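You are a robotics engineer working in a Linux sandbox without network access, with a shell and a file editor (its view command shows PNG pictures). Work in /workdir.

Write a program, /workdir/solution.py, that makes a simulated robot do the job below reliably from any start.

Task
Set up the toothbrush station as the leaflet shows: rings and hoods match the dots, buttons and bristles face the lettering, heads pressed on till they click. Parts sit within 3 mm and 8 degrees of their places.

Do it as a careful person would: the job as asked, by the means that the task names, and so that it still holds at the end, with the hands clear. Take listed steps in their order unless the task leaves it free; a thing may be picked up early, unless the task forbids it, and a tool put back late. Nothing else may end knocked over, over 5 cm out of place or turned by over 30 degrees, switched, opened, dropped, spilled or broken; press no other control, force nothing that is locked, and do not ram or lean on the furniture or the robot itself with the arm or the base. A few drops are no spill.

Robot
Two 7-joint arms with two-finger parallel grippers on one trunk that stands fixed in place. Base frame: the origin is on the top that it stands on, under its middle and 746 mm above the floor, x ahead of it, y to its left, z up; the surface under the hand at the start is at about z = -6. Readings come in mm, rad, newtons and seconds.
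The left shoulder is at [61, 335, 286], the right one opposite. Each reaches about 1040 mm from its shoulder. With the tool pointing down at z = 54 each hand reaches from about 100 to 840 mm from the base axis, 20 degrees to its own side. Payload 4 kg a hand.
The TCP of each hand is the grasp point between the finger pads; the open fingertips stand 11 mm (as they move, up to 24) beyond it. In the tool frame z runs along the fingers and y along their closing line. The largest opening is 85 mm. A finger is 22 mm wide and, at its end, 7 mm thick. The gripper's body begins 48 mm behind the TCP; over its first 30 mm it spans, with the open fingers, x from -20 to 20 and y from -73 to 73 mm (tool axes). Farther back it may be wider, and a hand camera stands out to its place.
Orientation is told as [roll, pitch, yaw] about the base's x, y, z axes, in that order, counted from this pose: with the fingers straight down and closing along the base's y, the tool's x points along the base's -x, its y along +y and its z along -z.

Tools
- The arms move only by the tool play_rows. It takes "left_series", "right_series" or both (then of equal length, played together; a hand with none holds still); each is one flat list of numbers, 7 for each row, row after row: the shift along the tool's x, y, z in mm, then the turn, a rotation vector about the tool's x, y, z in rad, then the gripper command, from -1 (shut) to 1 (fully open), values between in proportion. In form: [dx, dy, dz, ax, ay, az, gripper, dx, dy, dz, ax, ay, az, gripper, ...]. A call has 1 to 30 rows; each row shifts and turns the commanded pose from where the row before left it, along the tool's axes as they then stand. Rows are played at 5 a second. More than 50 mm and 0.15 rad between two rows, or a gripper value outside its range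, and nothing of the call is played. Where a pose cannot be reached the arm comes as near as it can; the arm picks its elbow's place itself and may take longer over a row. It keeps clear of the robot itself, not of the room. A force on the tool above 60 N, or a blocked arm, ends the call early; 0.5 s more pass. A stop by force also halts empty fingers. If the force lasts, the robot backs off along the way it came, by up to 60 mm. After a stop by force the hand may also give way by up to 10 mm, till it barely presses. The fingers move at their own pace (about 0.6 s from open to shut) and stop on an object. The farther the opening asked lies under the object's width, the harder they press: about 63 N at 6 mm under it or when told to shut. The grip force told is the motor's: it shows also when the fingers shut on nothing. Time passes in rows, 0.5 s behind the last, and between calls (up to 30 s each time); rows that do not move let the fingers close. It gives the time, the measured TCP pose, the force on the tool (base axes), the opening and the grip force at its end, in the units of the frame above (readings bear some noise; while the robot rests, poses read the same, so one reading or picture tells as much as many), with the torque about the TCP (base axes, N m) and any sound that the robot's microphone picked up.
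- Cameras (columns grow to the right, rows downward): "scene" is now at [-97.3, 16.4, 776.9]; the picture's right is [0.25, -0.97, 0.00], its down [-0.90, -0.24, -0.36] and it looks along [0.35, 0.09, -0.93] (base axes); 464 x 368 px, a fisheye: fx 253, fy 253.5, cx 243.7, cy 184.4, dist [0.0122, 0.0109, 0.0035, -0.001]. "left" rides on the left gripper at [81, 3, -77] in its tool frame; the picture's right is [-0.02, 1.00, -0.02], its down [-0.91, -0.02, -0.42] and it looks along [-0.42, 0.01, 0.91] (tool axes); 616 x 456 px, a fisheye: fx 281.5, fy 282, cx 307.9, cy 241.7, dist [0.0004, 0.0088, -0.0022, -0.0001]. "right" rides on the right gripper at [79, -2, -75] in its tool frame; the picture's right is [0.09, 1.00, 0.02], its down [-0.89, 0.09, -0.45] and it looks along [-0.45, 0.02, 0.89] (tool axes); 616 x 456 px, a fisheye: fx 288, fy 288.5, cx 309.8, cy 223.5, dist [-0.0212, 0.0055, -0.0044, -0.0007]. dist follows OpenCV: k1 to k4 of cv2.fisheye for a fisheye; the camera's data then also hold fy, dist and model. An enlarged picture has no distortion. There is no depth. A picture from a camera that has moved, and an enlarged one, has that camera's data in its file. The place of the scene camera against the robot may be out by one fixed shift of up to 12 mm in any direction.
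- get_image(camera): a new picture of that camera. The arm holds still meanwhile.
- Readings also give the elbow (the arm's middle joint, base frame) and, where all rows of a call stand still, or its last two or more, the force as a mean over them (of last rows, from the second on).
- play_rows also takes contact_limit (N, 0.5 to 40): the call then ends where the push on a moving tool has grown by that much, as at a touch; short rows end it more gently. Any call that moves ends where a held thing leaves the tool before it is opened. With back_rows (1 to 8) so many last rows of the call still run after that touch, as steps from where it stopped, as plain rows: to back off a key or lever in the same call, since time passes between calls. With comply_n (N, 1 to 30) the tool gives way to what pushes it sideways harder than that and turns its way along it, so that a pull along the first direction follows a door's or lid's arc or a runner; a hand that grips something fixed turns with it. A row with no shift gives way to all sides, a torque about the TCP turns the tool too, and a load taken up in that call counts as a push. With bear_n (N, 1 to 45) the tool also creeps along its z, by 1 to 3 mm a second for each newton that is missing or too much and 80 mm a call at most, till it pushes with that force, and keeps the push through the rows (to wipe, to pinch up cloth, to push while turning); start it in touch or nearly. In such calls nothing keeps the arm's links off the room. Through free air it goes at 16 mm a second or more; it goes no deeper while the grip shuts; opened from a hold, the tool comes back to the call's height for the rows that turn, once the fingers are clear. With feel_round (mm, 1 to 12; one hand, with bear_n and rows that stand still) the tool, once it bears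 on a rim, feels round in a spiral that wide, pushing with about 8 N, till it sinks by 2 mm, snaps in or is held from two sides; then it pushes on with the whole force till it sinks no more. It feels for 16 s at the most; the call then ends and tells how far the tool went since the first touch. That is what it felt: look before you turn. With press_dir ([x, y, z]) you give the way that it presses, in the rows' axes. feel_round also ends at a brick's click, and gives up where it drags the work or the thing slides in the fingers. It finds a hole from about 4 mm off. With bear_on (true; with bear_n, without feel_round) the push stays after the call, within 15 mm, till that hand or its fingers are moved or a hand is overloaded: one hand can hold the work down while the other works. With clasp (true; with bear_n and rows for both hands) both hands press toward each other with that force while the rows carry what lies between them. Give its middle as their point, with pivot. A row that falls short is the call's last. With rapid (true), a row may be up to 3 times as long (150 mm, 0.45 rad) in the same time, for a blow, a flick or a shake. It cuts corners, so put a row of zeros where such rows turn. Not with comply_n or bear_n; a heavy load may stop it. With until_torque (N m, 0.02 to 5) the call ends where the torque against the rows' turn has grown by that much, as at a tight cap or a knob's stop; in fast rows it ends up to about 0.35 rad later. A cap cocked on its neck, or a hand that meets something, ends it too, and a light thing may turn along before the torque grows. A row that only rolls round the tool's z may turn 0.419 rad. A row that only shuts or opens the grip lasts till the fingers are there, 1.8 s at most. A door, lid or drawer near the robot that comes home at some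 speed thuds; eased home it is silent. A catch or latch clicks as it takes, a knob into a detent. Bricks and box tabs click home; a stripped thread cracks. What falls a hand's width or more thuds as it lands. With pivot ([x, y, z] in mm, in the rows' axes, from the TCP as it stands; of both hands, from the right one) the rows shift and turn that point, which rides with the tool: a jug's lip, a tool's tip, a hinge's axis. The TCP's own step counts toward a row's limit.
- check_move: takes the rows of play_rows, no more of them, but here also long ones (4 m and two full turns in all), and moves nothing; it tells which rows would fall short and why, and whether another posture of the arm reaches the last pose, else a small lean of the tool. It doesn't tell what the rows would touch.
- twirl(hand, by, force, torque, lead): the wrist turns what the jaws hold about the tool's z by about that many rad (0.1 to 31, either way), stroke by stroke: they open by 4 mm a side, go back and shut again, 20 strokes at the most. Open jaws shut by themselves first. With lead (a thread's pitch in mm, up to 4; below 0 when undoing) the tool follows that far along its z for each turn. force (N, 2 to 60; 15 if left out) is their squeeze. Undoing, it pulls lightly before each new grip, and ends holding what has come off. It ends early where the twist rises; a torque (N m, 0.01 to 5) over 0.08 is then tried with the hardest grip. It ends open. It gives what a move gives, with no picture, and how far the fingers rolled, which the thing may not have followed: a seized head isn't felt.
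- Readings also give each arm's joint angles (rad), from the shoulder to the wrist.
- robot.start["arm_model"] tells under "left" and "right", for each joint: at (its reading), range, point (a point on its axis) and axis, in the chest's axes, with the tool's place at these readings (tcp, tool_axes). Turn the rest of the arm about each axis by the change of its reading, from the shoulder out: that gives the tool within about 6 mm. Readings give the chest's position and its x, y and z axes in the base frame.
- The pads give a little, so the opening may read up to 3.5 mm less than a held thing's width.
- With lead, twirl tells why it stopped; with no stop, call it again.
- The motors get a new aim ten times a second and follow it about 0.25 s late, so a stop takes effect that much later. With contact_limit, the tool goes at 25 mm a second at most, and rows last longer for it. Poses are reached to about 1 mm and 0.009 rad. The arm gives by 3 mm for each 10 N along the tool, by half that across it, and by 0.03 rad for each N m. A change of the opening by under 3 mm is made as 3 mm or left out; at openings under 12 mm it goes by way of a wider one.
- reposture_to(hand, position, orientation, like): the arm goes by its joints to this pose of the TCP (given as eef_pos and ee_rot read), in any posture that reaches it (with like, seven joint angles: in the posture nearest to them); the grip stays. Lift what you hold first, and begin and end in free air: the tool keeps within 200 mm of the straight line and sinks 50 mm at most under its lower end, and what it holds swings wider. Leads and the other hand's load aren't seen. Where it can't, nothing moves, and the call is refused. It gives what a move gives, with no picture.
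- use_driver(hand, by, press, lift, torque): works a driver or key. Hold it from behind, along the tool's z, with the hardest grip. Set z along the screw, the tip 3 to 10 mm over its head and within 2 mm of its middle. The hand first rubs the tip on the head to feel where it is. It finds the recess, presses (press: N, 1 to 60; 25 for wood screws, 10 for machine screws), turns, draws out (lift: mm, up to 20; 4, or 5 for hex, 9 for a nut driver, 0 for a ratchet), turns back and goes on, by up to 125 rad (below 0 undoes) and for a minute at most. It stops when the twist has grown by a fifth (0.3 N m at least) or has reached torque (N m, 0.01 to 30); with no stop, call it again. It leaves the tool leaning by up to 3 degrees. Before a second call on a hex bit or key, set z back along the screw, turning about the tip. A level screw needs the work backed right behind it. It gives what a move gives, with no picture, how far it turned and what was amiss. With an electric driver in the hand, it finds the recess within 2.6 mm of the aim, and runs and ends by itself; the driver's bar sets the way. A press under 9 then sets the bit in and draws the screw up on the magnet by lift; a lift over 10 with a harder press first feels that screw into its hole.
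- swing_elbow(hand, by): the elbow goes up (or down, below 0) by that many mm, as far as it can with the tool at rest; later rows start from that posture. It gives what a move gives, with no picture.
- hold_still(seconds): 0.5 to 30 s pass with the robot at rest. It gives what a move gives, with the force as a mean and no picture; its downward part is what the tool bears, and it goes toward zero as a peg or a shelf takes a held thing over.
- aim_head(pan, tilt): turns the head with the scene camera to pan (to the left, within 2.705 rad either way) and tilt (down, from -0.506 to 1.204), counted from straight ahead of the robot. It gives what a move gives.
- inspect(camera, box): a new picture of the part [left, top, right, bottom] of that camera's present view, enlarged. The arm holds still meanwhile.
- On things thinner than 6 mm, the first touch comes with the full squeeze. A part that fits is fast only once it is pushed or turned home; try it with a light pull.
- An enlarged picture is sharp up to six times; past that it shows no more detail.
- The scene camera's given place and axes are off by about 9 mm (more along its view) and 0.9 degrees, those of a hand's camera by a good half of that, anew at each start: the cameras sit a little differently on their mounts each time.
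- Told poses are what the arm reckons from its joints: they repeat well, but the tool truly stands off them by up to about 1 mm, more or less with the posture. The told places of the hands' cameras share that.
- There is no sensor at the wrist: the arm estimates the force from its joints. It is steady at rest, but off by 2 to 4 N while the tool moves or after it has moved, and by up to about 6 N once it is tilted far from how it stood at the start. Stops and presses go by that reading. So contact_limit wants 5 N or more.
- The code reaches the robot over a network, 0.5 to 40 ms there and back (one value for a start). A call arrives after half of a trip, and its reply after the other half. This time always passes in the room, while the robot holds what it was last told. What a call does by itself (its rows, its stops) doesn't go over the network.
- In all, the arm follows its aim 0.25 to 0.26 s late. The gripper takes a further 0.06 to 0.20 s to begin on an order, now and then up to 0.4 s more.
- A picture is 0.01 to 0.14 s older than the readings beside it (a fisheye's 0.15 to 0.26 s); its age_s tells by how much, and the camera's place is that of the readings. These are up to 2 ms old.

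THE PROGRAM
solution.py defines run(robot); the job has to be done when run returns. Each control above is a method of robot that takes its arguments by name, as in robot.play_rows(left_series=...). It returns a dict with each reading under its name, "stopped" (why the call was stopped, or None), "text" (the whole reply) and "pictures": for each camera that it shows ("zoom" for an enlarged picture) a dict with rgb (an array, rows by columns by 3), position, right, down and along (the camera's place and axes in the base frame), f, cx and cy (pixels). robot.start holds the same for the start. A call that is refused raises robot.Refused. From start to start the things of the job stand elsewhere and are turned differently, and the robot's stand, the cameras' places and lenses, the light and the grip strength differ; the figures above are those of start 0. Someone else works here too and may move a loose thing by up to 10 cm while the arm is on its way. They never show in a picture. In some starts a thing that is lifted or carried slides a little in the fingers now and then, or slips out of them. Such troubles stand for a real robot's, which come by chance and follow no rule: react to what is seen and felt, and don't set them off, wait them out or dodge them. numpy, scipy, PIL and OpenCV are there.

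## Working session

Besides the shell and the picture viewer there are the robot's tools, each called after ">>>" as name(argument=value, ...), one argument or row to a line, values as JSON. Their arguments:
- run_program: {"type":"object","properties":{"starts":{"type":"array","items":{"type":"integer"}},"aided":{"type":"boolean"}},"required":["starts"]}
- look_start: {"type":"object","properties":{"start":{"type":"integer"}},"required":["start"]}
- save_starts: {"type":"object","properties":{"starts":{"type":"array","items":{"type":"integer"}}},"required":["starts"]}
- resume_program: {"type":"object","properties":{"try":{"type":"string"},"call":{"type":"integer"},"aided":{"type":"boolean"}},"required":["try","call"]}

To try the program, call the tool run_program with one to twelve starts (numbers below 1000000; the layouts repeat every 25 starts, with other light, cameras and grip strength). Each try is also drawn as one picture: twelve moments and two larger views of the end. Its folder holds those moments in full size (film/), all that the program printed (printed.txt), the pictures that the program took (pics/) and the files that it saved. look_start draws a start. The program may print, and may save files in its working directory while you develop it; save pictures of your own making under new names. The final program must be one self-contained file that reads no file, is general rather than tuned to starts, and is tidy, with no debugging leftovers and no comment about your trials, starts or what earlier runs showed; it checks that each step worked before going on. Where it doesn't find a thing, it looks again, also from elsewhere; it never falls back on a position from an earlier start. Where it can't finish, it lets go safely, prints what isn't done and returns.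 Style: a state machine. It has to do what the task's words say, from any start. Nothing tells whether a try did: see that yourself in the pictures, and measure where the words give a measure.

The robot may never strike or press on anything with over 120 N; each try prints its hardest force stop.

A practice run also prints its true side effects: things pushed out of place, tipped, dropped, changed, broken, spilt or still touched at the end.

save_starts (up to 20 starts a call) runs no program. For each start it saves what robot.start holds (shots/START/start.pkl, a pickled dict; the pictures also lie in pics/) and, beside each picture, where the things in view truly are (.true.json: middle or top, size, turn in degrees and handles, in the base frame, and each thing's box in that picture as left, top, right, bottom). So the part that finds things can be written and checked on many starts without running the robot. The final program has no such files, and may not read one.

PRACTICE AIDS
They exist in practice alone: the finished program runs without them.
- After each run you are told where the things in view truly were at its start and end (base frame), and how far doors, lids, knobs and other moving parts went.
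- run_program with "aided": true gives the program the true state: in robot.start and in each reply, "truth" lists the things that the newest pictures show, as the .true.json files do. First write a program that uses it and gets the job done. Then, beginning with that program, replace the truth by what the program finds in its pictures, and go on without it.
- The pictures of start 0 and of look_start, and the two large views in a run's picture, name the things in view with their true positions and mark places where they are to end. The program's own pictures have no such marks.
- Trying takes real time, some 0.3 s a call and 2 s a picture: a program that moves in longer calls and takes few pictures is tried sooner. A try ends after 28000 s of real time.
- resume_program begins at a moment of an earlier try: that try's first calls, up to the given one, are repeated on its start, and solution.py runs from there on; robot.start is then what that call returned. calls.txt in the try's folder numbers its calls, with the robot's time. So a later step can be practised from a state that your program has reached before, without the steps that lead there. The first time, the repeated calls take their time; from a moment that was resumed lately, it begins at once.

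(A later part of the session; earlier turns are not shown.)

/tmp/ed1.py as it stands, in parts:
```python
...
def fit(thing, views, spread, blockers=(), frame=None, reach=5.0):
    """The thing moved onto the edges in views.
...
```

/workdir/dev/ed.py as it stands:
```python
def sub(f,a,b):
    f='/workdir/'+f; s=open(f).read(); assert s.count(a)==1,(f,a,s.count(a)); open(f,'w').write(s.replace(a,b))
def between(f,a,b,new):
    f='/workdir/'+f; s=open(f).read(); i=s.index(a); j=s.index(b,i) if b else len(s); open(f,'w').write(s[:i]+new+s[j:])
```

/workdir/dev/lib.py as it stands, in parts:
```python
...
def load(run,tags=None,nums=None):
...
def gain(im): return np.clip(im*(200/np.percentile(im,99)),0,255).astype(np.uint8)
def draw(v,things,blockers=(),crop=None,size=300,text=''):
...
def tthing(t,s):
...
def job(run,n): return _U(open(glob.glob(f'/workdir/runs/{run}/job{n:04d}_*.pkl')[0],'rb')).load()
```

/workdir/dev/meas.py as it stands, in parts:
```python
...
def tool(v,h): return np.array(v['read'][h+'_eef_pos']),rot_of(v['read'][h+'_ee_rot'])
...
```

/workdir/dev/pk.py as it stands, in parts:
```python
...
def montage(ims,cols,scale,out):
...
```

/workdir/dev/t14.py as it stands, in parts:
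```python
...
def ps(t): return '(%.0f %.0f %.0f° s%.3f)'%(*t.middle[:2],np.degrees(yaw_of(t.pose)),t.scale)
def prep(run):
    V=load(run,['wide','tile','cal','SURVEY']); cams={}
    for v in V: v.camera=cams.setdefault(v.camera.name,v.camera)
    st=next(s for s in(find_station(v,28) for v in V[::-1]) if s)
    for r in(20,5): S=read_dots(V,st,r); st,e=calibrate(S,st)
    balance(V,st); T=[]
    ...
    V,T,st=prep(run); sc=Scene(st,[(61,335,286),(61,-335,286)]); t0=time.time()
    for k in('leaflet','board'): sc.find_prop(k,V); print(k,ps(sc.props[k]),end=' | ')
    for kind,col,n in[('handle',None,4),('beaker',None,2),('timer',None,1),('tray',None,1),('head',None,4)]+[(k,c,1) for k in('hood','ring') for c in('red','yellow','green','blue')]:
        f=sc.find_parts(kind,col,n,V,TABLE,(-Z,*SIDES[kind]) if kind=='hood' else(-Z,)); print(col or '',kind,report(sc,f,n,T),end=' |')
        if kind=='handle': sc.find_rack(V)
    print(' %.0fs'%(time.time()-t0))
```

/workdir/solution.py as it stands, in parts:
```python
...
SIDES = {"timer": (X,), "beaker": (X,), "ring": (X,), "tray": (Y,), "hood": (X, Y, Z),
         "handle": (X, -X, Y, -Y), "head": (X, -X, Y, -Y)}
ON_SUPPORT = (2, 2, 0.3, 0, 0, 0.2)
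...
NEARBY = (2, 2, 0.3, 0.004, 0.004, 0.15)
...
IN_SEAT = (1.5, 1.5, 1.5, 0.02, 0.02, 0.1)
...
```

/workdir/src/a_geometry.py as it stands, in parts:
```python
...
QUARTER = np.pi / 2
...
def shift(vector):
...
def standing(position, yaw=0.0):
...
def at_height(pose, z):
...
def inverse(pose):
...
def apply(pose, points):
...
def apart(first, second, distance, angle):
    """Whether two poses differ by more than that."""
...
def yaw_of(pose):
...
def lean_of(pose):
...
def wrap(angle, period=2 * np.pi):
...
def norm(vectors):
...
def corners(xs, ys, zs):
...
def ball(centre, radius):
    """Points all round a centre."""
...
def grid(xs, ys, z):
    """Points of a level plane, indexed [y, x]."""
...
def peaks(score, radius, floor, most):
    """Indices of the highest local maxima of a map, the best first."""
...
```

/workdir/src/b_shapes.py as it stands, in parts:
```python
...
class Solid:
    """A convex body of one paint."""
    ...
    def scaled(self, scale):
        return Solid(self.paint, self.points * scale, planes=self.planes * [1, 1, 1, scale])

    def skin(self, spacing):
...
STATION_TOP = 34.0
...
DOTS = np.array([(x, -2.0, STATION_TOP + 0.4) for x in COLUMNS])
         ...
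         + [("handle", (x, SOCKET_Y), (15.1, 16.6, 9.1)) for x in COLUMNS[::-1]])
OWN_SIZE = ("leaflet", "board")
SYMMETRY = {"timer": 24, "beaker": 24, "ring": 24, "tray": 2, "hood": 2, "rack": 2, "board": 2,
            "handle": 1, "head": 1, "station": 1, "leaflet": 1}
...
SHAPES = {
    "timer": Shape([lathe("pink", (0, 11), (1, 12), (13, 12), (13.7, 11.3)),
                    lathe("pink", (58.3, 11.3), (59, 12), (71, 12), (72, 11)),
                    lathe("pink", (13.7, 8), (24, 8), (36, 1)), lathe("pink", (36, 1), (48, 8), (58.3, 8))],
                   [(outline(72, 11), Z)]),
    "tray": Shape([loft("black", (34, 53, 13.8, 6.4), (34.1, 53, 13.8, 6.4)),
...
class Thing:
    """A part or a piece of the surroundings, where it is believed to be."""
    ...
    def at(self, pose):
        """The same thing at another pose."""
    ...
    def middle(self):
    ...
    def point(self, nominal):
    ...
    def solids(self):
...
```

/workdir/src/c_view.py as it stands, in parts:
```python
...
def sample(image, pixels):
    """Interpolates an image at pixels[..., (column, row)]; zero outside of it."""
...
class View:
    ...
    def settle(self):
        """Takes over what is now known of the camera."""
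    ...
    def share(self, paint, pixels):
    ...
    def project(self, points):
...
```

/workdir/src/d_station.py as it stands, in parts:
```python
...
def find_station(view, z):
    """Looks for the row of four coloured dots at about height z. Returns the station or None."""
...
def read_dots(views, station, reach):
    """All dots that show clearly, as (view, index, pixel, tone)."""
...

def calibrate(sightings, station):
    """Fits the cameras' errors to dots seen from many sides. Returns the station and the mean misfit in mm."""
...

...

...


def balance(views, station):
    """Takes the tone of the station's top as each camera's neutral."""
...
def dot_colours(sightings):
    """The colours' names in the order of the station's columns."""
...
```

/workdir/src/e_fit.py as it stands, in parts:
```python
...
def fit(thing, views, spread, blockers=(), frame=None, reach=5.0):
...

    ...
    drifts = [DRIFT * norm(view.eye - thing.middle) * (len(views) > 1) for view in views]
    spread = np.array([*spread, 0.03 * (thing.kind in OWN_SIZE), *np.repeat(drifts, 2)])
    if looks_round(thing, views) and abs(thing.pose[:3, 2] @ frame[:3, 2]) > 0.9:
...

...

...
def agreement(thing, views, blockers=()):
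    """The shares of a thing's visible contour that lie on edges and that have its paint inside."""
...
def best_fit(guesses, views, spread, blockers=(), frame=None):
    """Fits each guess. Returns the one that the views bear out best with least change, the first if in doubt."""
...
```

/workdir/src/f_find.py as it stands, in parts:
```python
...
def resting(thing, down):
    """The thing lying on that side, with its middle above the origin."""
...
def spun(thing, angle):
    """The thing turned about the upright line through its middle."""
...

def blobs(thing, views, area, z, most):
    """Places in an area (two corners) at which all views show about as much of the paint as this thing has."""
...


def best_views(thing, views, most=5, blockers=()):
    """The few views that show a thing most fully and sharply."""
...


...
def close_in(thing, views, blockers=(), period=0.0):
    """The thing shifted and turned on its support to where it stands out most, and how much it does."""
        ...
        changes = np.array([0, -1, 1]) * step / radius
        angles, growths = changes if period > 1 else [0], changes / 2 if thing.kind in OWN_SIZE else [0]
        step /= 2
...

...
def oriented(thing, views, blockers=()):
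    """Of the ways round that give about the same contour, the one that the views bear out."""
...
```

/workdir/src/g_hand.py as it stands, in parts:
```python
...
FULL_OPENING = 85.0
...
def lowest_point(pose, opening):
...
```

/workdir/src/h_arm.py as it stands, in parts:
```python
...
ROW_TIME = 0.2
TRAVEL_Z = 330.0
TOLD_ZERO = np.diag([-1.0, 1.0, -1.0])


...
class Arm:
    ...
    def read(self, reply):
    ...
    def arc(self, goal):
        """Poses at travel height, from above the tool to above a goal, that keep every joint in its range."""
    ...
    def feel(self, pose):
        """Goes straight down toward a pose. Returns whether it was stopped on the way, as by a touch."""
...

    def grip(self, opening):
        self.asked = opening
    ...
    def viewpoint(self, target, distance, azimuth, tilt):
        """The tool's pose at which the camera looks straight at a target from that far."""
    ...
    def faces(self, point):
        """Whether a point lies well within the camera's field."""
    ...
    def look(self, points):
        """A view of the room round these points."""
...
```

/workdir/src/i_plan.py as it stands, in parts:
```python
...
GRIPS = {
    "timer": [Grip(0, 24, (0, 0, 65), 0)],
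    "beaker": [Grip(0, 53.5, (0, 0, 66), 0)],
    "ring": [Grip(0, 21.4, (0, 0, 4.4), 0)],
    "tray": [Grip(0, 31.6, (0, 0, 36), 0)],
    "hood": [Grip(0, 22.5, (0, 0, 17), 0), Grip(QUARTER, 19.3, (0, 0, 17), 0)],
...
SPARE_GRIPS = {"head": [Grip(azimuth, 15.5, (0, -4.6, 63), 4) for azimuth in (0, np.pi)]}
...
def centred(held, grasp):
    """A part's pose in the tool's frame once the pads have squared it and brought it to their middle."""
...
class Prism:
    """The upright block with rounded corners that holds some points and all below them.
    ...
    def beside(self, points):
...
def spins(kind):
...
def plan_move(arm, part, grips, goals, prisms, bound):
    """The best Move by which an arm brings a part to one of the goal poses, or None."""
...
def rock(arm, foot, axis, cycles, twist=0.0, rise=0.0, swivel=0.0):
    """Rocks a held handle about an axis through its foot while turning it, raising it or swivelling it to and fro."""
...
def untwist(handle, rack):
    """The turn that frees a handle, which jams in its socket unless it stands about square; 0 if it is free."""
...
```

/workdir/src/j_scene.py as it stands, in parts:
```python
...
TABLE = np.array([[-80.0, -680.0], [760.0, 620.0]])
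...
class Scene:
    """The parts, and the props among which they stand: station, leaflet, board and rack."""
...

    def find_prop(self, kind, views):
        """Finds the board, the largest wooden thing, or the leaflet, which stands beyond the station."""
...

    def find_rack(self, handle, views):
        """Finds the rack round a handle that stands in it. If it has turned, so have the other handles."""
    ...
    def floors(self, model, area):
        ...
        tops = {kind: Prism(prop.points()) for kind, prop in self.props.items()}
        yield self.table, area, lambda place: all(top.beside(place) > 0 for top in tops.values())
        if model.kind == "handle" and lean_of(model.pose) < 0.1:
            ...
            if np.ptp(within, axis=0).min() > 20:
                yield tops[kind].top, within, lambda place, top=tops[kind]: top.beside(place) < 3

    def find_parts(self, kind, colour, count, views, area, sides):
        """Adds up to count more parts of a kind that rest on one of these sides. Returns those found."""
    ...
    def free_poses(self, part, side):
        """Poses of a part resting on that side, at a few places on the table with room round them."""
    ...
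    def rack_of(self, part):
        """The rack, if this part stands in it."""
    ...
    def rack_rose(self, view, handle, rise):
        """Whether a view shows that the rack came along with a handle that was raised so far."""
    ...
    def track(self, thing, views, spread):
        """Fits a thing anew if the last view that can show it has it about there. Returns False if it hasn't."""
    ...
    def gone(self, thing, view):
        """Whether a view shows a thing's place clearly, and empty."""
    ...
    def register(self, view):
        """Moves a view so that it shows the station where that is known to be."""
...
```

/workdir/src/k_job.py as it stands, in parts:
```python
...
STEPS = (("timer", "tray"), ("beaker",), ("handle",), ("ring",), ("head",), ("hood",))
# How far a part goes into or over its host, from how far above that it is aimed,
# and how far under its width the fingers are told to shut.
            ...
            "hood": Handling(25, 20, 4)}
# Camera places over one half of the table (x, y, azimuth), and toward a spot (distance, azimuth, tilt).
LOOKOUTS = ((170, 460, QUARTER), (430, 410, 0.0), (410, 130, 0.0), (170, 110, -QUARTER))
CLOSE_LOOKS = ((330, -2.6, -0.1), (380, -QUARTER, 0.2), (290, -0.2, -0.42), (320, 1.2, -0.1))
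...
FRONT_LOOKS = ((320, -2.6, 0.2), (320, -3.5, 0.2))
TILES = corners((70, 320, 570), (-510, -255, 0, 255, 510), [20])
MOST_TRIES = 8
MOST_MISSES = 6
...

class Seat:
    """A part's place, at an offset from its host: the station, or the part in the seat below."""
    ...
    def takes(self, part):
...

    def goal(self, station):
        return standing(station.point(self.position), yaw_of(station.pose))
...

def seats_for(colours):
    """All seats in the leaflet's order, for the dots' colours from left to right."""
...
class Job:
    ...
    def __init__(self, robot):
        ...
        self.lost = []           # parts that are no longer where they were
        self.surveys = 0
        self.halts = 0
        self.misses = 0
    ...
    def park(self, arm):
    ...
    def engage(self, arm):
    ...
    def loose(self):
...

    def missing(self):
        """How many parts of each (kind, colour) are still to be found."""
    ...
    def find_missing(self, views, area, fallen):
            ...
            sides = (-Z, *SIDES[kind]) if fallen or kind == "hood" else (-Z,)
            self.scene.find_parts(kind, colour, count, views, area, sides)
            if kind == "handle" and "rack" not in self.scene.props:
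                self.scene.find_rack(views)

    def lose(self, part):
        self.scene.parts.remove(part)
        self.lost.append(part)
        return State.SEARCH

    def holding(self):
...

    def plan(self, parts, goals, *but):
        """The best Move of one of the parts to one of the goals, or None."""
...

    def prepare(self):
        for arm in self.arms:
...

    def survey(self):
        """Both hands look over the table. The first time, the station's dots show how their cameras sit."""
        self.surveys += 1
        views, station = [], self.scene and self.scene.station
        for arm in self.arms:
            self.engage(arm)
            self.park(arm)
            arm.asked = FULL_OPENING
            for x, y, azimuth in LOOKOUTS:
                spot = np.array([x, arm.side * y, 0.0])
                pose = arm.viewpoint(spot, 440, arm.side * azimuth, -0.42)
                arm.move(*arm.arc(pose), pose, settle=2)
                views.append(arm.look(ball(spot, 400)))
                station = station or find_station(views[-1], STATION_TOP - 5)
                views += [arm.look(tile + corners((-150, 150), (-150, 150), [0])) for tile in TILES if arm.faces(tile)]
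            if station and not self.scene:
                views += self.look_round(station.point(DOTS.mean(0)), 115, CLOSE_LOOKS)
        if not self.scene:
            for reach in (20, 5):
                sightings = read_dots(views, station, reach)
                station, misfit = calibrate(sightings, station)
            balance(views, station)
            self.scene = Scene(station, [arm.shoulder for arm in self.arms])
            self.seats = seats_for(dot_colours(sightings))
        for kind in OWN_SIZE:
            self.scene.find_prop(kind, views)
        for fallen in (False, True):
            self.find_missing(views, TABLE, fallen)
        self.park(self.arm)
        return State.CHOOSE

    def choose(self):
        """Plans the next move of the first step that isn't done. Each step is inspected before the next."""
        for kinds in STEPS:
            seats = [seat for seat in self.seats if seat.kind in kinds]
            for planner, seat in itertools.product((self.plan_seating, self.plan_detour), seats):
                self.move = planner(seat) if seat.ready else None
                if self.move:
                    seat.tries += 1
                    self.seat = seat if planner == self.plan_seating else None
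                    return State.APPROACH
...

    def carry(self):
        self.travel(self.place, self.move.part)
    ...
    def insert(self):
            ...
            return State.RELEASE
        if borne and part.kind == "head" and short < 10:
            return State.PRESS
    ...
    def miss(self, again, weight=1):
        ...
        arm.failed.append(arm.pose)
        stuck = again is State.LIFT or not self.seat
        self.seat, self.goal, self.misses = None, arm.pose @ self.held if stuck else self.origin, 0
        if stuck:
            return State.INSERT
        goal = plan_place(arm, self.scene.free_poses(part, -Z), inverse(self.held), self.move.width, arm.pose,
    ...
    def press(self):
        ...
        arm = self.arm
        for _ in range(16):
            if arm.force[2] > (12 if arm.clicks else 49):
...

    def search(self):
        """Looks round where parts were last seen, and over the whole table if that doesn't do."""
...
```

```bash
cd /workdir/dev && python - <<'EOF'
from ed import *
K='src/k_job.py'
between(K,'# How far a part goes into','# Camera places','''# How far a part goes into or over its host, how far short of that it is already caught by it,
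# from how far above it is aimed, and how far under its width the fingers are told to shut.
Handling = collections.namedtuple("Handling", "entry slack hover squeeze")
HANDLING = {"timer": Handling(22, 10, 20, 5), "tray": Handling(22, 10, 20, 5), "beaker": Handling(22, 10, 20, 5),
            "handle": Handling(22, 10, 65, 8), "ring": Handling(33, 7, 18, 4), "head": Handling(24, 19, 20, 11),
            "hood": Handling(25, 10, 20, 4)}
''')
between(K,'MOST_TRIES = 8','class Seat','''MOST_TRIES = 10
MOST_SHIFTS = 4
MOST_MISSES = 6
MOST_SURVEYS = 6
MOST_HALTS = 40

State = enum.Enum("State", "PREPARE SURVEY CALIBRATE FIND CHOOSE APPROACH GRASP TWIST LIFT CARRY AIM INSERT PRESS "
                           "RELEASE VERIFY INSPECT SEARCH RECOVER FINISH DONE")


''')
between(K,'    def goal(self, station)','def seats_for','''    def stack(self):
        """The seats under this one, and this one."""
        return (self.after.stack() if self.after else []) + [self]

    def goal(self, station):
        on_part = self.below and self.below.part
        return standing(on_part.point(self.offset) if on_part else station.point(self.position), yaw_of(station.pose))

    def holds(self, part, station):
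        """Whether a part sits well in this seat. A handle is at first held to half of what the task allows."""
        goal = self.goal(station)
        askew = wrap(yaw_of(part.pose) - yaw_of(goal), 2 * np.pi / SYMMETRY[self.kind]) * (SYMMETRY[self.kind] <= 2)
        angle = 0.07 if self.kind == "handle" and not self.inspected else 0.12
        return norm(part.middle - part.at(goal).middle) < 2.9 and max(abs(askew), lean_of(part.pose)) < angle

    def bed(self, station):
        """A part that sits well stands upright at its seat's height, more exactly than a picture tells."""
        self.part.pose = standing((*self.part.point((0, 0, self.part.shape.middle[2]))[:2], self.goal(station)[2, 3]),
                                  yaw_of(self.part.pose))


''')
sub(K,'''        self.surveys = 0
''','''        self.vacated = []        # the places where parts have been missed
        self.views = []          # those of the latest survey
        self.shifts = collections.Counter()  # how often each part has been moved other than to its seat
        self.surveys = 0
''')
sub(K,'''            self.scene.find_parts(kind, colour, count, views, area, sides)
            if kind == "handle" and "rack" not in self.scene.props:
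                self.scene.find_rack(views)
''','''            for part in self.scene.find_parts(kind, colour, count, views, area, sides):
                if kind == "handle" and lean_of(part.pose) < 0.1 and not self.scene.rack_of(part):
                    self.scene.find_rack(part, views)
''')
sub(K,'''        self.lost.append(part)
''','''        self.lost.append(part)
        self.vacated.append(part.middle)
''')
between(K,'    def plan(self','    def prepare','''    def plan(self, parts, grips, goals, *but):
        """The best Move of one of the parts to one of the goals, or None."""
        best = None
        for part, arm in sorted(itertools.product(parts, self.arms), key=lambda pair: -pair[1].side * pair[0].middle[1]):
            prisms = self.obstacles(arm, part, *but)
            best = plan_move(arm, part, grips, goals, prisms, best.cost if best else np.inf) or best
        return best

    def plan_twist(self, seat):
        """A Move that frees a handle in the rack. The others still weigh the rack down then."""
        for part in self.loose():
            rack = self.scene.rack_of(part)
            if seat.takes(part) and rack and untwist(part, rack) and self.shifts[part] < MOST_SHIFTS:
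                move = self.plan([part], GRIPS[part.kind], [spun(part, untwist(part, rack)).pose])
                if move:
                    return move
        return None

    def plan_seating(self, seat):
        """A Move of a loose part straight into a seat. One that is nearly there already goes first."""
        goal = seat.goal(self.scene.station)
        parts = [part for part in self.loose() if seat.takes(part)]
        parts = [part for part in parts if not apart(part.pose, goal, 25, np.pi)] or parts
        covered = [seat.below.part] if seat.kind == "hood" else []
        return self.plan(parts, GRIPS[seat.kind], [goal @ spin for spin in spins(seat.kind)], *covered)

    def plan_detour(self, seat):
        """A Move to a free spot: of a part for a seat, to be taken anew from there, or of one that is in its way."""
        parts = [part for part in self.loose() if seat.takes(part)]
        neighbours = [other for other in self.loose() if any(0 < norm(other.middle - part.middle) < 110 for part in parts)]
        for part in sorted(parts + neighbours, key=self.shifts.__getitem__):
            for side in (-Z, X, -X, Y, -Y) if lean_of(part.pose) > 1 else (-Z,):
                grips = GRIPS[part.kind] + SPARE_GRIPS.get(part.kind, [])
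                move = self.shifts[part] < MOST_SHIFTS and self.plan([part], grips, self.scene.free_poses(part, side))
                if move:
                    return move
        return None

    # -------- states

''')
between(K,'    def survey(self)','    def carry(self)','''    def survey(self):
        """Both hands look over the table, each time from somewhat different places."""
        swerve = 0.15 * ((self.surveys + 1) // 2) * (-1) ** self.surveys
        self.surveys += 1
        self.views = []
        for arm in self.arms:
            self.engage(arm)
            self.park(arm)
            arm.asked = FULL_OPENING
            for x, y, azimuth in LOOKOUTS:
                spot = np.array([x, arm.side * y, 0.0])
                pose = arm.viewpoint(spot, 440, arm.side * azimuth + swerve, -0.42)
                arm.move(*arm.arc(pose), pose, settle=2)
                self.views.append(arm.look(ball(spot, 400)))
                self.views += [arm.look(tile + corners((-150, 150), (-150, 150), [0])) for tile in TILES if arm.faces(tile)]
        return State.FIND if self.scene else State.CALIBRATE

    def calibrate(self):
        """Finds the station. Its dots, seen from all round, show how the hands' cameras sit."""
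        again = State.SURVEY if self.surveys < MOST_SURVEYS else State.FINISH
        options = list(filter(None, (find_station(view, STATION_TOP - 5) for view in self.views)))
        if not options:
            return again
        station = max(options, key=lambda one: sum(not apart(one.pose, other.pose, 20, 0.1) for other in options))
        for arm in self.arms[::-1]:
            self.engage(arm)
            self.views += self.look_round(station.point(DOTS.mean(0)), 115, CLOSE_LOOKS)
        for reach in (20, 5):
            sightings = read_dots(self.views, station, reach)
            if len({(view.camera, index) for view, index, *_ in sightings}) < len(self.arms) * len(DOTS):
                return again
            station, misfit = fit_cameras(sightings, station)
        if misfit > 2:
            return again
        balance(self.views, station)
        self.scene = Scene(station, [arm.shoulder for arm in self.arms])
        self.seats = seats_for(dot_colours(sightings))
        return State.FIND

    def find(self):
        """Finds the props and the parts in the survey's views."""
        self.park(self.arm)
        for kind in OWN_SIZE:
            self.scene.find_prop(kind, self.views)
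        for fallen in (False, True):
            self.find_missing(self.views, TABLE, fallen)
        self.views = []
        return State.CHOOSE

    def choose(self):
        """Plans the next move of the first step that isn't done. Each step is inspected before the next."""
        for kinds in STEPS:
            seats = [seat for seat in self.seats if seat.kind in kinds]
            ready = [seat for seat in seats if seat.ready]
            for planner, seat in itertools.product((self.plan_twist, self.plan_seating, self.plan_detour), ready):
                self.move = planner(seat)
                if self.move:
                    self.seat = seat if planner == self.plan_seating else None
                    seat.tries += planner != self.plan_twist
                    self.shifts[self.move.part] += self.seat is None
                    return State.APPROACH
            if any(seat.part and not seat.inspected for seat in seats):
                return State.INSPECT
            if any(self.missing()[seat.kind, seat.colour] for seat in ready) and self.surveys < MOST_SURVEYS:
                return State.SURVEY
        return State.FINISH

    def approach(self):
        """Comes down over the part, looking twice whether it and its neighbours are still there."""
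        arm, part = self.move.arm, self.move.part
        self.engage(arm)
        arm.asked = self.move.opening
        planned = self.move.pick
        self.travel(planned)
        views = [arm.look(ball(part.middle, 120))]
        for other in self.loose():
            doubted = any(norm(other.middle - spot) < 12 for spot in self.vacated)
            if norm(other.middle - part.middle) < 180 and not doubted and self.scene.gone(other, views[0]):
                return self.lose(other)
        self.scene.track(part, views, ON_SUPPORT)
        if apart(planned, self.move.pick, 9, 0.25):
            return State.CHOOSE
        arm.move(shift(Z * self.move.clearance) @ self.move.pick, speed=100, settle=2)
        views.append(arm.look(ball(part.middle, part.shape.radius + 12)))
        if part.kind == "hood":
            part.pose = oriented(part, views, self.scene.blockers(part)).pose
        if not self.scene.track(part, views, NEARBY):
            return self.lose(part)
        return State.CHOOSE if apart(planned, self.move.pick, 9, 0.25) else State.GRASP

    def grasp(self):
        """Shuts the fingers on the part; their opening has to be its width then."""
        arm, part, pick = self.arm, self.move.part, self.move.pick
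        above = shift(Z * self.move.clearance) @ pick
        arm.move(above, speed=50)
        arm.feel(pick)
        if (arm.pose - pick)[2, 3] < 3:
            arm.grip(self.move.width - HANDLING[part.kind].squeeze)
            if self.holding() and arm.opening < self.move.width + 2:
                self.held = centred(inverse(arm.pose) @ part.pose @ self.move.spin, self.move.grasp)
                self.goal, self.origin = self.move.goal, arm.pose @ self.held
                self.misses = arm.clicks = 0
                if self.scene.rack_of(part.at(self.goal)):
                    return State.TWIST
                return State.LIFT if apart(self.origin, self.goal, 20, 0.3) else State.INSERT
            arm.grip(self.move.opening)
        arm.failed.append(pick)
        arm.move(above, speed=60)
        return self.lose(part)

    def twist(self):
        """Turns a handle in its socket, rocking it and pressing it down so that the rack stays."""
        arm, part = self.arm, self.move.part
        rack = self.scene.props["rack"]
        angle = wrap(yaw_of(self.goal) - yaw_of(self.origin))
        stages = int(abs(angle) / 0.27) + 1
        for _ in range(stages):
            arm.bear(33)
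            rock(arm, part.point((0, 0, -2)), rack.pose[:3, 0], 3, twist=angle / stages)
        arm.ease()
        return State.RELEASE

    def lift(self):
        """Raises the part. A handle is drawn by stages; if the rack comes along, it is put back and worked loose."""
        arm, part, start = self.arm, self.move.part, self.arm.aim
        rack = self.scene.rack_of(part)
        if not rack:
            arm.move(shift(Z * 30) @ start, speed=40)
            return State.CARRY if self.holding() else State.RECOVER
        if self.misses:
            rock(arm, part.point((0, 0, 9)), rack.pose[:3, 0], 12, rise=20, swivel=0.12)
        for rise in (24, 34) if self.misses else (12, 30):
            arm.move(shift(Z * rise) @ start, speed=30, settle=1)
            part.pose = arm.pose @ self.held
            if not self.holding():
                return State.RECOVER
            if self.scene.rack_rose(arm.look(rack.points()), part, rise):
                arm.feel(start)
                part.pose = self.origin
                return self.miss(State.LIFT, 3)
        self.misses = 0
        return State.CARRY

''')
between(K,'        if borne and part.kind == "head"','    def miss','''        if borne and short < HANDLING[part.kind].slack:
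            return State.PRESS if part.kind == "head" else State.RELEASE
        return self.miss(State.AIM, 2 - borne) if apart(self.origin, self.goal, 20, 0.3) else State.RELEASE

''')
sub(K,'''        stuck = again is State.LIFT or not self.seat
''','''        stuck = again is State.LIFT or not self.seat
        if self.seat and self.seat.after:
            self.seat.after.inspected = False
''')
between(K,'        for _ in range(16):','    def search','''        for _ in range(22):
            if arm.force[2] > (12 if arm.clicks else 49):
                break
            arm.move(shift(Z * -2) @ arm.aim, speed=12)
        arm.ease()
        return State.RELEASE

    def release(self):
        arm, part = self.arm, self.move.part
        arm.grip(self.move.width + 8)
        top = max(part.at(pose).top for pose in (arm.pose @ self.held, self.goal))
        part.pose, self.held = self.goal, None
        if self.seat:
            self.seat.part, self.seat.inspected = part, False
        arm.move(shift(Z * (top + 12 - lowest_point(arm.pose, arm.asked))) @ arm.aim, speed=80, settle=2)
        return State.VERIFY

    def verify(self):
        """Sees whether the part stayed where it was let go; of a handle in the rack, how both are turned now."""
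        part = self.move.part
        if self.scene.rack_of(part):
            front = yaw_of(part.pose) - QUARTER
            views = self.look_round(part.middle, 150, [(330, self.arm.side * (front + aside), 0.1) for aside in (-0.7, 0.7)])
            if views:
                self.scene.find_rack(part, views)
                part.pose = oriented(part, views, self.scene.blockers(part)).pose
            return State.CHOOSE
        there = self.scene.track(part, [self.arm.look(ball(part.middle, part.shape.radius + 18))], NEARBY)
        if self.seat:
            return State.CHOOSE if there and self.seat.holds(part, self.scene.station) else State.INSPECT
        return State.CHOOSE if there else self.lose(part)

    def inspect(self):
        """Looks at newly seated parts, and those under them, from the front. One that sits badly counts as loose."""
        station = self.scene.station
        stacks = [seat.stack() for seat in self.seats if seat.part and not seat.inspected]
        seats = [seat for seat in self.seats if seat.part and any(seat in stack for stack in stacks)]
        points = np.vstack([seat.part.points() for seat in seats] + [station.point(DOTS)])
        spot = (points.min(0) + points.max(0)) / 2
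        views = []
        for arm in (self.arm, self.other(self.arm)):
            if len(views) < 2:
                self.engage(arm)
                views += self.look_round(spot, norm(points - spot).max() + 10, FRONT_LOOKS)
        for view in views:
            self.scene.register(view)
        for seat in seats:
            part, blockers = seat.part, self.scene.blockers(seat.part)
            rises = np.linspace(0, HANDLING[part.kind].entry, 6)
            seen = best_fit([part.at(shift(Z * rise) @ part.pose) for rise in rises], views, IN_SEAT, blockers)
            if part.kind == "handle" and not seat.holds(seen, station):
                seen = fit(oriented(seen, views, blockers), views, IN_SEAT, blockers)
            part.pose = seen.pose
            if views and agreement(part, views, blockers)[0] < 0.5:
                seat.part = None
                self.lose(part)
            elif seat.holds(part, station):
                seat.bed(station)
            elif seat.tries < MOST_TRIES:
                seat.part = None
            seat.inspected = True
        return State.SEARCH if self.lost else State.CHOOSE

''')
sub('src/d_station.py','def calibrate(','def fit_cameras(')
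sub('src/h_arm.py','''    def grip(self''','''    def bear(self, force):
        """Goes down till the tool presses with about that force."""
        for _ in range(3):
            if self.force[2] < force - 6:
                self.move(shift(Z * -GIVE * (force - self.force[2])) @ self.aim, speed=15)

    def ease(self):
        """Takes the pressure off the tool."""
        self.move(at_height(self.aim, self.pose[2, 3]), speed=30)

    def grip(self''')
sub('src/h_arm.py','TRAVEL_Z = 330.0\n','TRAVEL_Z = 330.0\nGIVE = 0.33  # mm for each newton along the tool\n')
s=open('t14.py').read().replace('calibrate(S','fit_cameras(S').replace("sc.find_rack(V)","sc.find_rack(f[0],V); print('rack',ps(sc.props['rack']),[bool(sc.rack_of(h)) for h in f],end='')").replace("V=load(run,['wide','tile','cal','SURVEY'])","V=load(run,['wide','tile','cal','SURVEY','CALIBRATE'],range(130))")
open('t14.py','w').write(s)
EOF
time python t14.py 025_start29 025_start25 025_start27
```

```text
025_start29 53 48 0.12 [310.   -31.56  -5.43] 0.954 [-5.0] ('red', 'yellow', 'green', 'blue')
leaflet (583 71 -90° s1.068) | board (377 -365 101° s0.931) |  handle 1.0/-1° 0.8/2° 1.1/2° 1.2/-1° 0.94>0.43 |rack (111 142 -81° s0.954) [True, True, True, True] beaker 1.6 1.2 1.10>0.00 | timer 0.8 1.27>0.00 | tray 0.8/0° 0.97>0.00 | head ? ? ? ? 1.14>0.00 |red hood 0.7/-2° 1.02>0.57 |yellow hood 0.9/0° 0.83>0.54 |green hood 0.9/-0° 1.29>0.58 |blue hood 1.0/-2° 1.04>0.55 |red ring  9.00>0.62 MISSING |yellow ring 0.7 1.02>0.31 |green ring 1.2 1.23>0.33 |blue ring 0.8 1.32>0.34 | 28s
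025_start25 54 47 0.15 [294.1   -9.44  -5.63] 1.030 [-6.0] ('red', 'yellow', 'green', 'blue')
leaflet (580 80 -90° s0.962) | board (356 -376 109° s0.974) |  handle 1.2/0° 1.3/-1° 1.3/1° 1.4/0° 0.69>0.38 |rack (190 273 -102° s1.030) [True, True, True, True] beaker 1.4 1.2 1.05>0.00 | timer 1.2 1.30>0.00 | tray 1.4/-1° 0.90>0.66 | head ? ? ? ? 1.19>0.23 |red hood 1.0/-3° 1.11>0.50 |yellow hood 1.5/1° 1.10>0.47 |green hood 13.5/1°L1.6 0.80>0.59 |blue hood 0.9/2° 1.26>0.58 |red ring 0.6 1.29>0.28 |yellow ring 1.0 1.07>0.00 |green ring 1.0 1.28>0.30 |blue ring 1.0 1.33>0.23 | 29s
025_start27 54 53 0.16 [267.92 -85.74  -9.92] 0.969 [-10.0] ('red', 'yellow', 'green', 'blue')
leaflet (532 -110 -98° s0.960) | board (205 -408 83° s1.005) |  handle 0.8/3° 0.2/1° 0.1/-0° 0.6/-1° 0.90>0.31 |rack (288 210 -102° s0.969) [True, True, True, True] beaker 0.6 0.5 1.30>0.00 | timer 0.5 1.27>0.00 | tray 1.2/-0° 1.07>0.46 | head ? ? ? ? 0.79>0.47 |red hood 0.5/-2° 1.04>0.42 |yellow hood 2.0/1° 0.87>0.52 |green hood 0.5/-0° 1.21>0.64 |blue hood 0.6/-0° 1.19>0.67 |red ring 1.0 1.19>0.36 |yellow ring 0.6 1.23>0.33 |green ring 0.3 1.34>0.31 |blue ring 0.4 1.42>0.33 | 29s
real	1m33.920s
user	1m47.089s
sys	0m2.716s
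```

```bash
cd /workdir/dev && cat > t17.py <<'EOF'
from t14 import *
ims=[]
for run,kind,col in(('025_start29','ring','red'),('025_start25','hood','green')):
    V,T,st=prep(run); sc=Scene(st,[(61,335,286),(61,-335,286)])
    for k in('leaflet','board'): sc.find_prop(k,V)
    t=[t for t in T if t['name'].endswith(f'{col} {kind}')][0]; print(t); th=tthing(t,st.scale)
    print('beside',Prism(sc.props['board'].points()).beside(th.middle))
    f=sc.find_parts(kind,col,1,V,TABLE,(-Z,*SIDES[kind]) if kind=='hood' else(-Z,))
    for r,g in sc.rated[:5]: print(round(r,2),g.middle,round(lean_of(g.pose),1))
    B=best_views(th,V,6,sc.robot); print(agreement(fit(th,B,ON_SUPPORT),B))
    ims+=[draw(v,[th,sc.props['board']],crop=ball(th.middle,30),size=200) for v in B]
montage(ims,6,1,'/workdir/pics/a.png')
EOF
python t17.py
```

```text
025_start29 53 48 0.12 [310.   -31.56  -5.43] 0.954 [-5.0] ('red', 'yellow', 'green', 'blue')
{'name': 'red ring', 'centre': [336.0, -242.0, 9.0], 'size': [21.0, 21.0, 8.0], 'yaw': -92.0, 'tilt': 0, 'foot_top_z': [5.0, 13.0]}
beside 25.975363622647595
0.69 [ 237.53 -191.8    -1.3 ] 0.0
0.62 [ 338.57 -245.66   -1.19] 0.0
0.25 [291.69  40.92  31.18] 0.0
(np.float64(0.8271229211509479), np.float32(0.7983274))
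025_start25 54 47 0.15 [294.1   -9.44  -5.63] 1.030 [-6.0] ('red', 'yellow', 'green', 'blue')
{'name': 'green hood', 'centre': [377.0, -485.0, 19.0], 'size': [20.0, 23.0, 30.0], 'yaw': 141.0, 'tilt': 0, 'foot_top_z': [4.0, 34.0]}
beside 2.7670720913014715
0.8 [ 376.96 -483.86    5.46] 1.6
0.74 [ 375.47 -485.37    9.26] 0.0
0.69 [ 376.53 -486.71    9.33] 3.1
0.59 [ 554.04 -369.06    9.32] 0.0
0.56 [ 371.18 -484.63    3.93] 1.6
(np.float64(0.7203279254777945), np.float32(0.5857162))
```

View /workdir/pics/a.png

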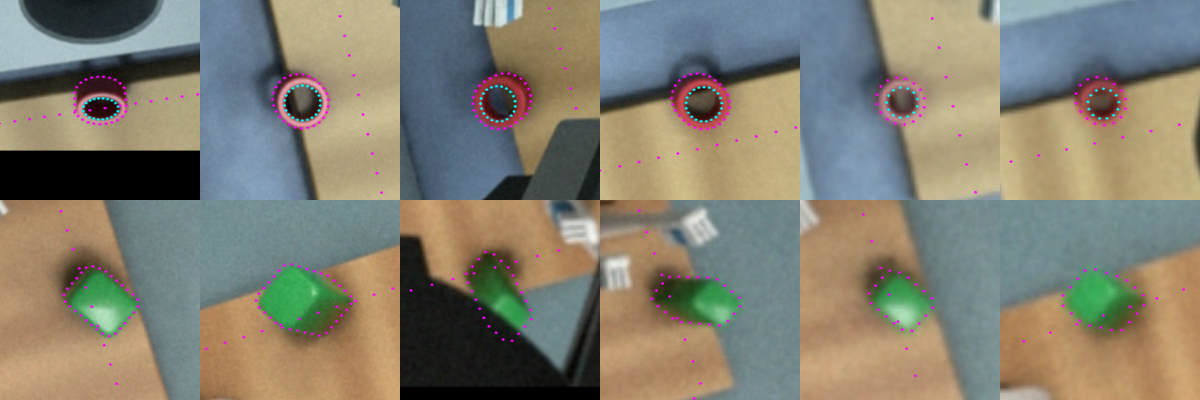

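```bash
cd /workdir/dev && cat > b12.py <<'EOF'
from lib import *
ims=[]
for run in ('025_start31','025_start26','025_start25','025_start29','025_start30','025_start27'):
    J=sorted(int(f.split('job')[-1][:4]) for f in glob.glob(f'/workdir/runs/{run}/job*')); j=job(run,J[0]); S=j.scene; b=S.props['board']
    V=load(run,['SURVEY'],range(J[0]))
    for v in V: v.camera=j.arms[v.camera.name=='right'].camera; v.settle()
    print(run,round(S.station.scale,3),round(b.scale,3),{(t['name'],tuple(t['size'])) for v in V for t in v.truth if not any(k in t['name'] for k in SIDES)})
    V=best_views(b,V,5,S.robot)
    P=apply(b.pose,grid(np.arange(-170,170),np.arange(-110,110),10*S.station.scale))
    im=np.median([sample(v.rgb,v.project(P)) for v in V],0).astype(np.uint8); im=gain(im).copy()
    w=np.median([v.share('wood',v.project(P)) for v in V],0)>0.4
    w=cv2.morphologyEx(w.astype(np.uint8),cv2.MORPH_OPEN,np.ones((15,15)))
    r=cv2.minAreaRect(cv2.findNonZero(w)); print('   half',np.sort(r[1])/2,np.sort(r[1])/2/S.station.scale)
    cv2.rectangle(im,(int(170-110*b.scale),int(110-75*b.scale)),(int(170+110*b.scale),int(110+75*b.scale)),(255,0,255)); ims.append(im)
montage(ims,3,1,'/workdir/pics/a.png')
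EOF
python b12.py
```

```text
025_start31 0.95 1.06 set()
   half [ 78.5 103.5] [ 82.63 108.95]
025_start26 1.006 1.034 set()
   half [ 76.5 101.5] [ 76.06 100.91]
025_start25 1.03 0.973 set()
   half [ 72.5 114.5] [ 70.4  111.18]
025_start29 0.954 0.931 set()
   half [ 67.5 114.5] [ 70.78 120.06]
025_start30 0.946 1.037 set()
   half [ 77.5 112.5] [ 81.89 118.88]
025_start27 0.969 0.989 set()
   half [ 77.  108.5] [ 79.43 111.93]
```

View /workdir/pics/a.png

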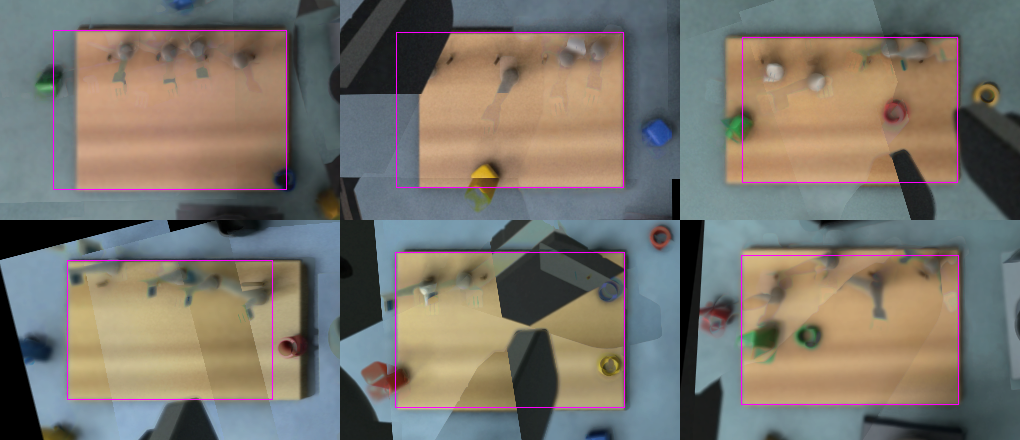

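```bash
cd /workdir/dev && python - <<'EOF'
from ed import *
sub('src/b_shapes.py','''        return Solid(self.paint, self.points * scale, planes=self.planes * [1, 1, 1, scale])
''','''        planes = self.planes / np.r_[np.ones(3) * scale, 1]
        return Solid(self.paint, self.points * scale, planes=planes / norm(planes[:, :3])[:, None])
''')
sub('src/b_shapes.py','OWN_SIZE = ("leaflet", "board")\n','')
sub('src/e_fit.py','0.03 * (thing.kind in OWN_SIZE)','0.03 * (thing.kind == "leaflet")')
sub('src/f_find.py','if thing.kind in OWN_SIZE else','if thing.kind == "leaflet" else')
between('src/f_find.py','def blobs','def best_views','''def coverage(paint, views, area, step, heights):
    """A map of an area (two corners), indexed [y, x]: the share of the views that show a paint at these heights."""
    cells = tuple(int(count) + 1 for count in (area[1] - area[0]) / step)
    sums = np.zeros((2, *cells[::-1]), np.float32)
    for view, z in itertools.product(views, heights):
        plane = np.array([[step, 0, area[0][0]], [0, step, area[0][1]], [0, 0, z], [0, 0, 1]])
        for total, layer in zip(sums, (paint, "clear")):
            total += cv2.warpPerspective(view.layer(layer), view.matrix @ plane, cells,
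                                         flags=cv2.INTER_NEAREST | cv2.WARP_INVERSE_MAP)
    return sums[0] / (sums[1] + 75 * len(heights))


def blobs(thing, views, area, z, most):
    """Places in an area at which all views show about as much of the paint as this thing has."""
    points = np.vstack([solid.points for solid in thing.solids() if solid.paint == thing.shape.solids[0].paint])
    size = np.sqrt(ConvexHull(points[:, :2]).volume / np.pi)
    step = max(size / 8, 2.5)
    low, height = z + points[:, 2].min(), np.ptp(points[:, 2])
    levels = np.array((0.2, 0.5, 0.8) if height > 2.5 * size else (0.6,))
    votes = coverage(thing.paint, views, area, step, low + levels * height) ** 2
    score = cv2.GaussianBlur(votes, (0, 0), 0.6 * size / step) - cv2.GaussianBlur(votes, (0, 0), 1.6 * size / step)
    return [np.r_[area[0] + step * np.array(index[::-1]), 0] for index in peaks(score, int(size / step), 0.006, most)]


''')
between('src/j_scene.py','    def find_prop','    def find_rack','''    def find_leaflet(self, views):
        """The leaflet stands beyond the station."""
        model, best = resting(Thing("leaflet", 1.0, np.eye(4)), -Z), 0.35
        for place in self.station.point(corners((-270, -90, 90, 270), (240, 400), [0])):
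            thing = model.at(shift(place) @ model.pose)
            thing, standout = close_in(thing, best_views(thing, views, 12), period=2 * np.pi)
            if standout > best:
                best = standout
                self.props["leaflet"] = fit(thing, best_views(thing, views, 12), (5, 5, 0, 0, 0, 0.05), reach=6)

    def find_board(self, views):
        """The board is the wooden rectangle of about its size."""
        step, size = 2.0, np.ptp(SHAPES["board"].points, axis=0)
        wood = (coverage("wood", views, TABLE, step, [self.table + size[2]]) > 0.4).astype(np.uint8)
        for operation, cells in ((cv2.MORPH_OPEN, 3), (cv2.MORPH_CLOSE, 21), (cv2.MORPH_OPEN, 41)):
            wood = cv2.morphologyEx(wood, operation, cv2.getStructuringElement(cv2.MORPH_ELLIPSE, (cells, cells)))
        for border in cv2.findContours(wood, cv2.RETR_EXTERNAL, cv2.CHAIN_APPROX_NONE)[0]:
            centre, sides, angle = cv2.minAreaRect(border)
            scale = np.r_[max(sides) * step, min(sides) * step, size[2]] / size
            if np.abs(scale - 1).max() < 0.25:
                yaw = np.radians(angle) + QUARTER * (sides[0] < sides[1])
                self.props["board"] = Thing("board", scale, standing((*(TABLE[0] + step * np.array(centre)), self.table), yaw))

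''')
sub('src/j_scene.py','all(top.beside(place) > 0 for top','all(top.beside(place) > -8 for top')
sub('src/j_scene.py','top.beside(place) < 3','top.beside(place) < 10')
sub('src/k_job.py','''        for kind in OWN_SIZE:
            self.scene.find_prop(kind, self.views)
''','''        self.scene.find_leaflet(self.views)
        self.scene.find_board(self.views)
''')
s=open('t14.py').read().replace("for k in('leaflet','board'): sc.find_prop(k,V); print(k,ps(sc.props[k]),end=' | ')","sc.find_leaflet(V); sc.find_board(V); print('leaflet',ps(sc.props['leaflet']),'board',(sc.props['board'].scale*(110,75,0))[:2],end=' | ')")
open('t14.py','w').write(s)
EOF
time (python t14.py 025_start29 025_start25 025_start27 & python t14.py 025_start26 025_start30 025_start31; wait)
```

```text
025_start26 54 50 0.15 [ 276.99 -155.46   -2.7 ] 1.006 [-2.0] ('red', 'yellow', 'green', 'blue')
leaflet (548 -213 -97° s0.955) board [102.  76.] |  handle 0.8/1° 0.7/-2° 0.8/-0° 1.0/1° 0.98>0.26 |rack (309 175 82° s1.006) [True, True, True, True] beaker 1.6 1.5 1.28>0.37 | timer 0.8 1.24>0.00 | tray 0.8/-0° 1.03>0.38 | head 0.8/-2° 30.4/-23° 91.1/-9° 170.8/-12° 1.03>0.62 |red hood 1.1/1° 1.15>0.58 |yellow hood 1.4/1° 1.12>0.39 |green hood 1.5/1° 1.23>0.61 |blue hood 0.7/-0° 1.10>0.63 |red ring 1.5 1.18>0.41 |yellow ring 1.2 0.83>0.32 |green ring 1.3 1.08>0.36 |blue ring 1.4 1.31>0.29 | 34s
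025_start30 53 48 0.16 [285.79  20.8   -5.73] 0.946 [-5.0] ('red', 'yellow', 'green', 'blue')
leaflet (502 142 -75° s1.002) board [114.66  78.43] |  handle 1.0/-1° 1.1/-0° 1.1/-0° 1.1/-0° 0.99>0.35 |rack (273 367 -82° s0.946) [True, True, True, True] beaker 0.9 0.9 1.21>0.00 | timer 0.7 1.31>0.00 | tray 1.9/0° 1.00>0.60 | head ? ? ? ? 1.23>0.40 |red hood 0.3/2° 1.27>0.56 |yellow hood 1.4/-1° 1.00>0.57 |green hood 1.1/-2° 0.89>0.50 |blue hood 5.6/23°L1.6 1.31>0.57 |red ring 1.2 1.27>0.36 |yellow ring 1.2 1.21>0.33 |green ring 0.8 1.35>0.26 |blue ring 1.0 1.05>0.33 | 37s
025_start31 55 47 0.25 [278.56 -67.98  -1.06] 0.950 [0.0] ('red', 'yellow', 'green', 'blue')
leaflet (572 -60 -105° s1.068) board [105.53  78.78] |  handle 2.8/-0° 1.5/-2° 1.8/30° 2.3/27° 0.84>0.33 |rack (192 252 69° s0.950) [True, True, True, True] beaker 1.3 2.0 0.99>0.00 | timer 1.5 1.18>0.00 | tray 2.7/-0° 0.99>0.53 | head 43.2/-18° 1.3/-1° 70.2/-26° 113.4/-22° 1.21>0.37 |red hood 1.7/-1° 1.16>0.57 |yellow hood 1.6/-1° 1.00>0.53 |green hood 1.1/-2° 1.19>0.61 |blue hood 1.2/0° 1.24>0.66 |red ring 1.6 0.91>0.38 |yellow ring 1.3 1.14>0.36 |green ring 2.0 1.09>0.39 |blue ring 1.7 1.35>0.36 | 38s
025_start29 53 48 0.12 [310.   -31.56  -5.43] 0.954 [-5.0] ('red', 'yellow', 'green', 'blue')
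leaflet (583 71 -90° s1.068) board [116.33  69.21] |  handle 1.0/-1° 0.8/2° 1.1/2° 1.2/-1° 0.94>0.41 |rack (111 142 -81° s0.954) [True, True, True, True] beaker 1.6 1.2 1.10>0.00 | timer 0.8 1.27>0.00 | tray 0.8/0° 0.97>0.00 | head ? ? ? ? 1.19>0.49 |red hood 0.7/-2° 1.02>0.63 |yellow hood 0.9/0° 0.83>0.54 |green hood 0.9/-0° 1.29>0.58 |blue hood 1.0/-2° 1.04>0.55 |red ring 0.6 1.21>0.25 |yellow ring 0.7 1.02>0.31 |green ring 1.2 1.23>0.33 |blue ring 0.8 1.32>0.34 | 35s
025_start25 54 47 0.15 [294.1   -9.44  -5.63] 1.030 [-6.0] ('red', 'yellow', 'green', 'blue')
leaflet (580 80 -90° s0.962) board [121.63  73.07] |  handle 1.2/0° 1.3/-1° 1.3/1° 1.4/0° 0.69>0.39 |rack (190 273 -102° s1.030) [True, True, True, True] beaker 1.4 1.2 1.05>0.00 | timer 1.2 1.30>0.00 | tray 1.4/-1° 0.90>0.66 | head ? ? ? ? 1.19>0.33 |red hood 1.0/-3° 1.11>0.51 |yellow hood 1.5/1° 1.10>0.47 |green hood 1.4/2° 1.18>0.59 |blue hood 0.9/2° 1.26>0.58 |red ring 0.8 1.28>0.28 |yellow ring 1.0 1.07>0.00 |green ring 1.0 1.28>0.30 |blue ring 1.0 1.33>0.23 | 38s
025_start27 54 53 0.16 [267.92 -85.74  -9.92] 0.969 [-10.0] ('red', 'yellow', 'green', 'blue')
leaflet (532 -110 -98° s0.960) board [109.69  77.48] |  handle 0.8/3° 0.2/1° 0.1/-0° 0.6/-1° 0.90>0.30 |rack (288 210 -102° s0.969) [True, True, True, True] beaker 0.6 0.5 1.30>0.00 | timer 0.5 1.27>0.00 | tray 1.2/-0° 1.07>0.46 | head ? ? ? ? 0.78>0.65 |red hood 0.5/-2° 1.02>0.42 |yellow hood 2.0/1° 0.87>0.52 |green hood 0.5/-0° 1.21>0.62 |blue hood 0.6/-0° 1.19>0.67 |red ring 1.0 1.19>0.36 |yellow ring 0.6 1.23>0.33 |green ring 0.3 1.35>0.31 |blue ring 0.4 1.42>0.33 | 37s
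real	1m57.940s
user	3m51.239s
sys	0m1.816s
```

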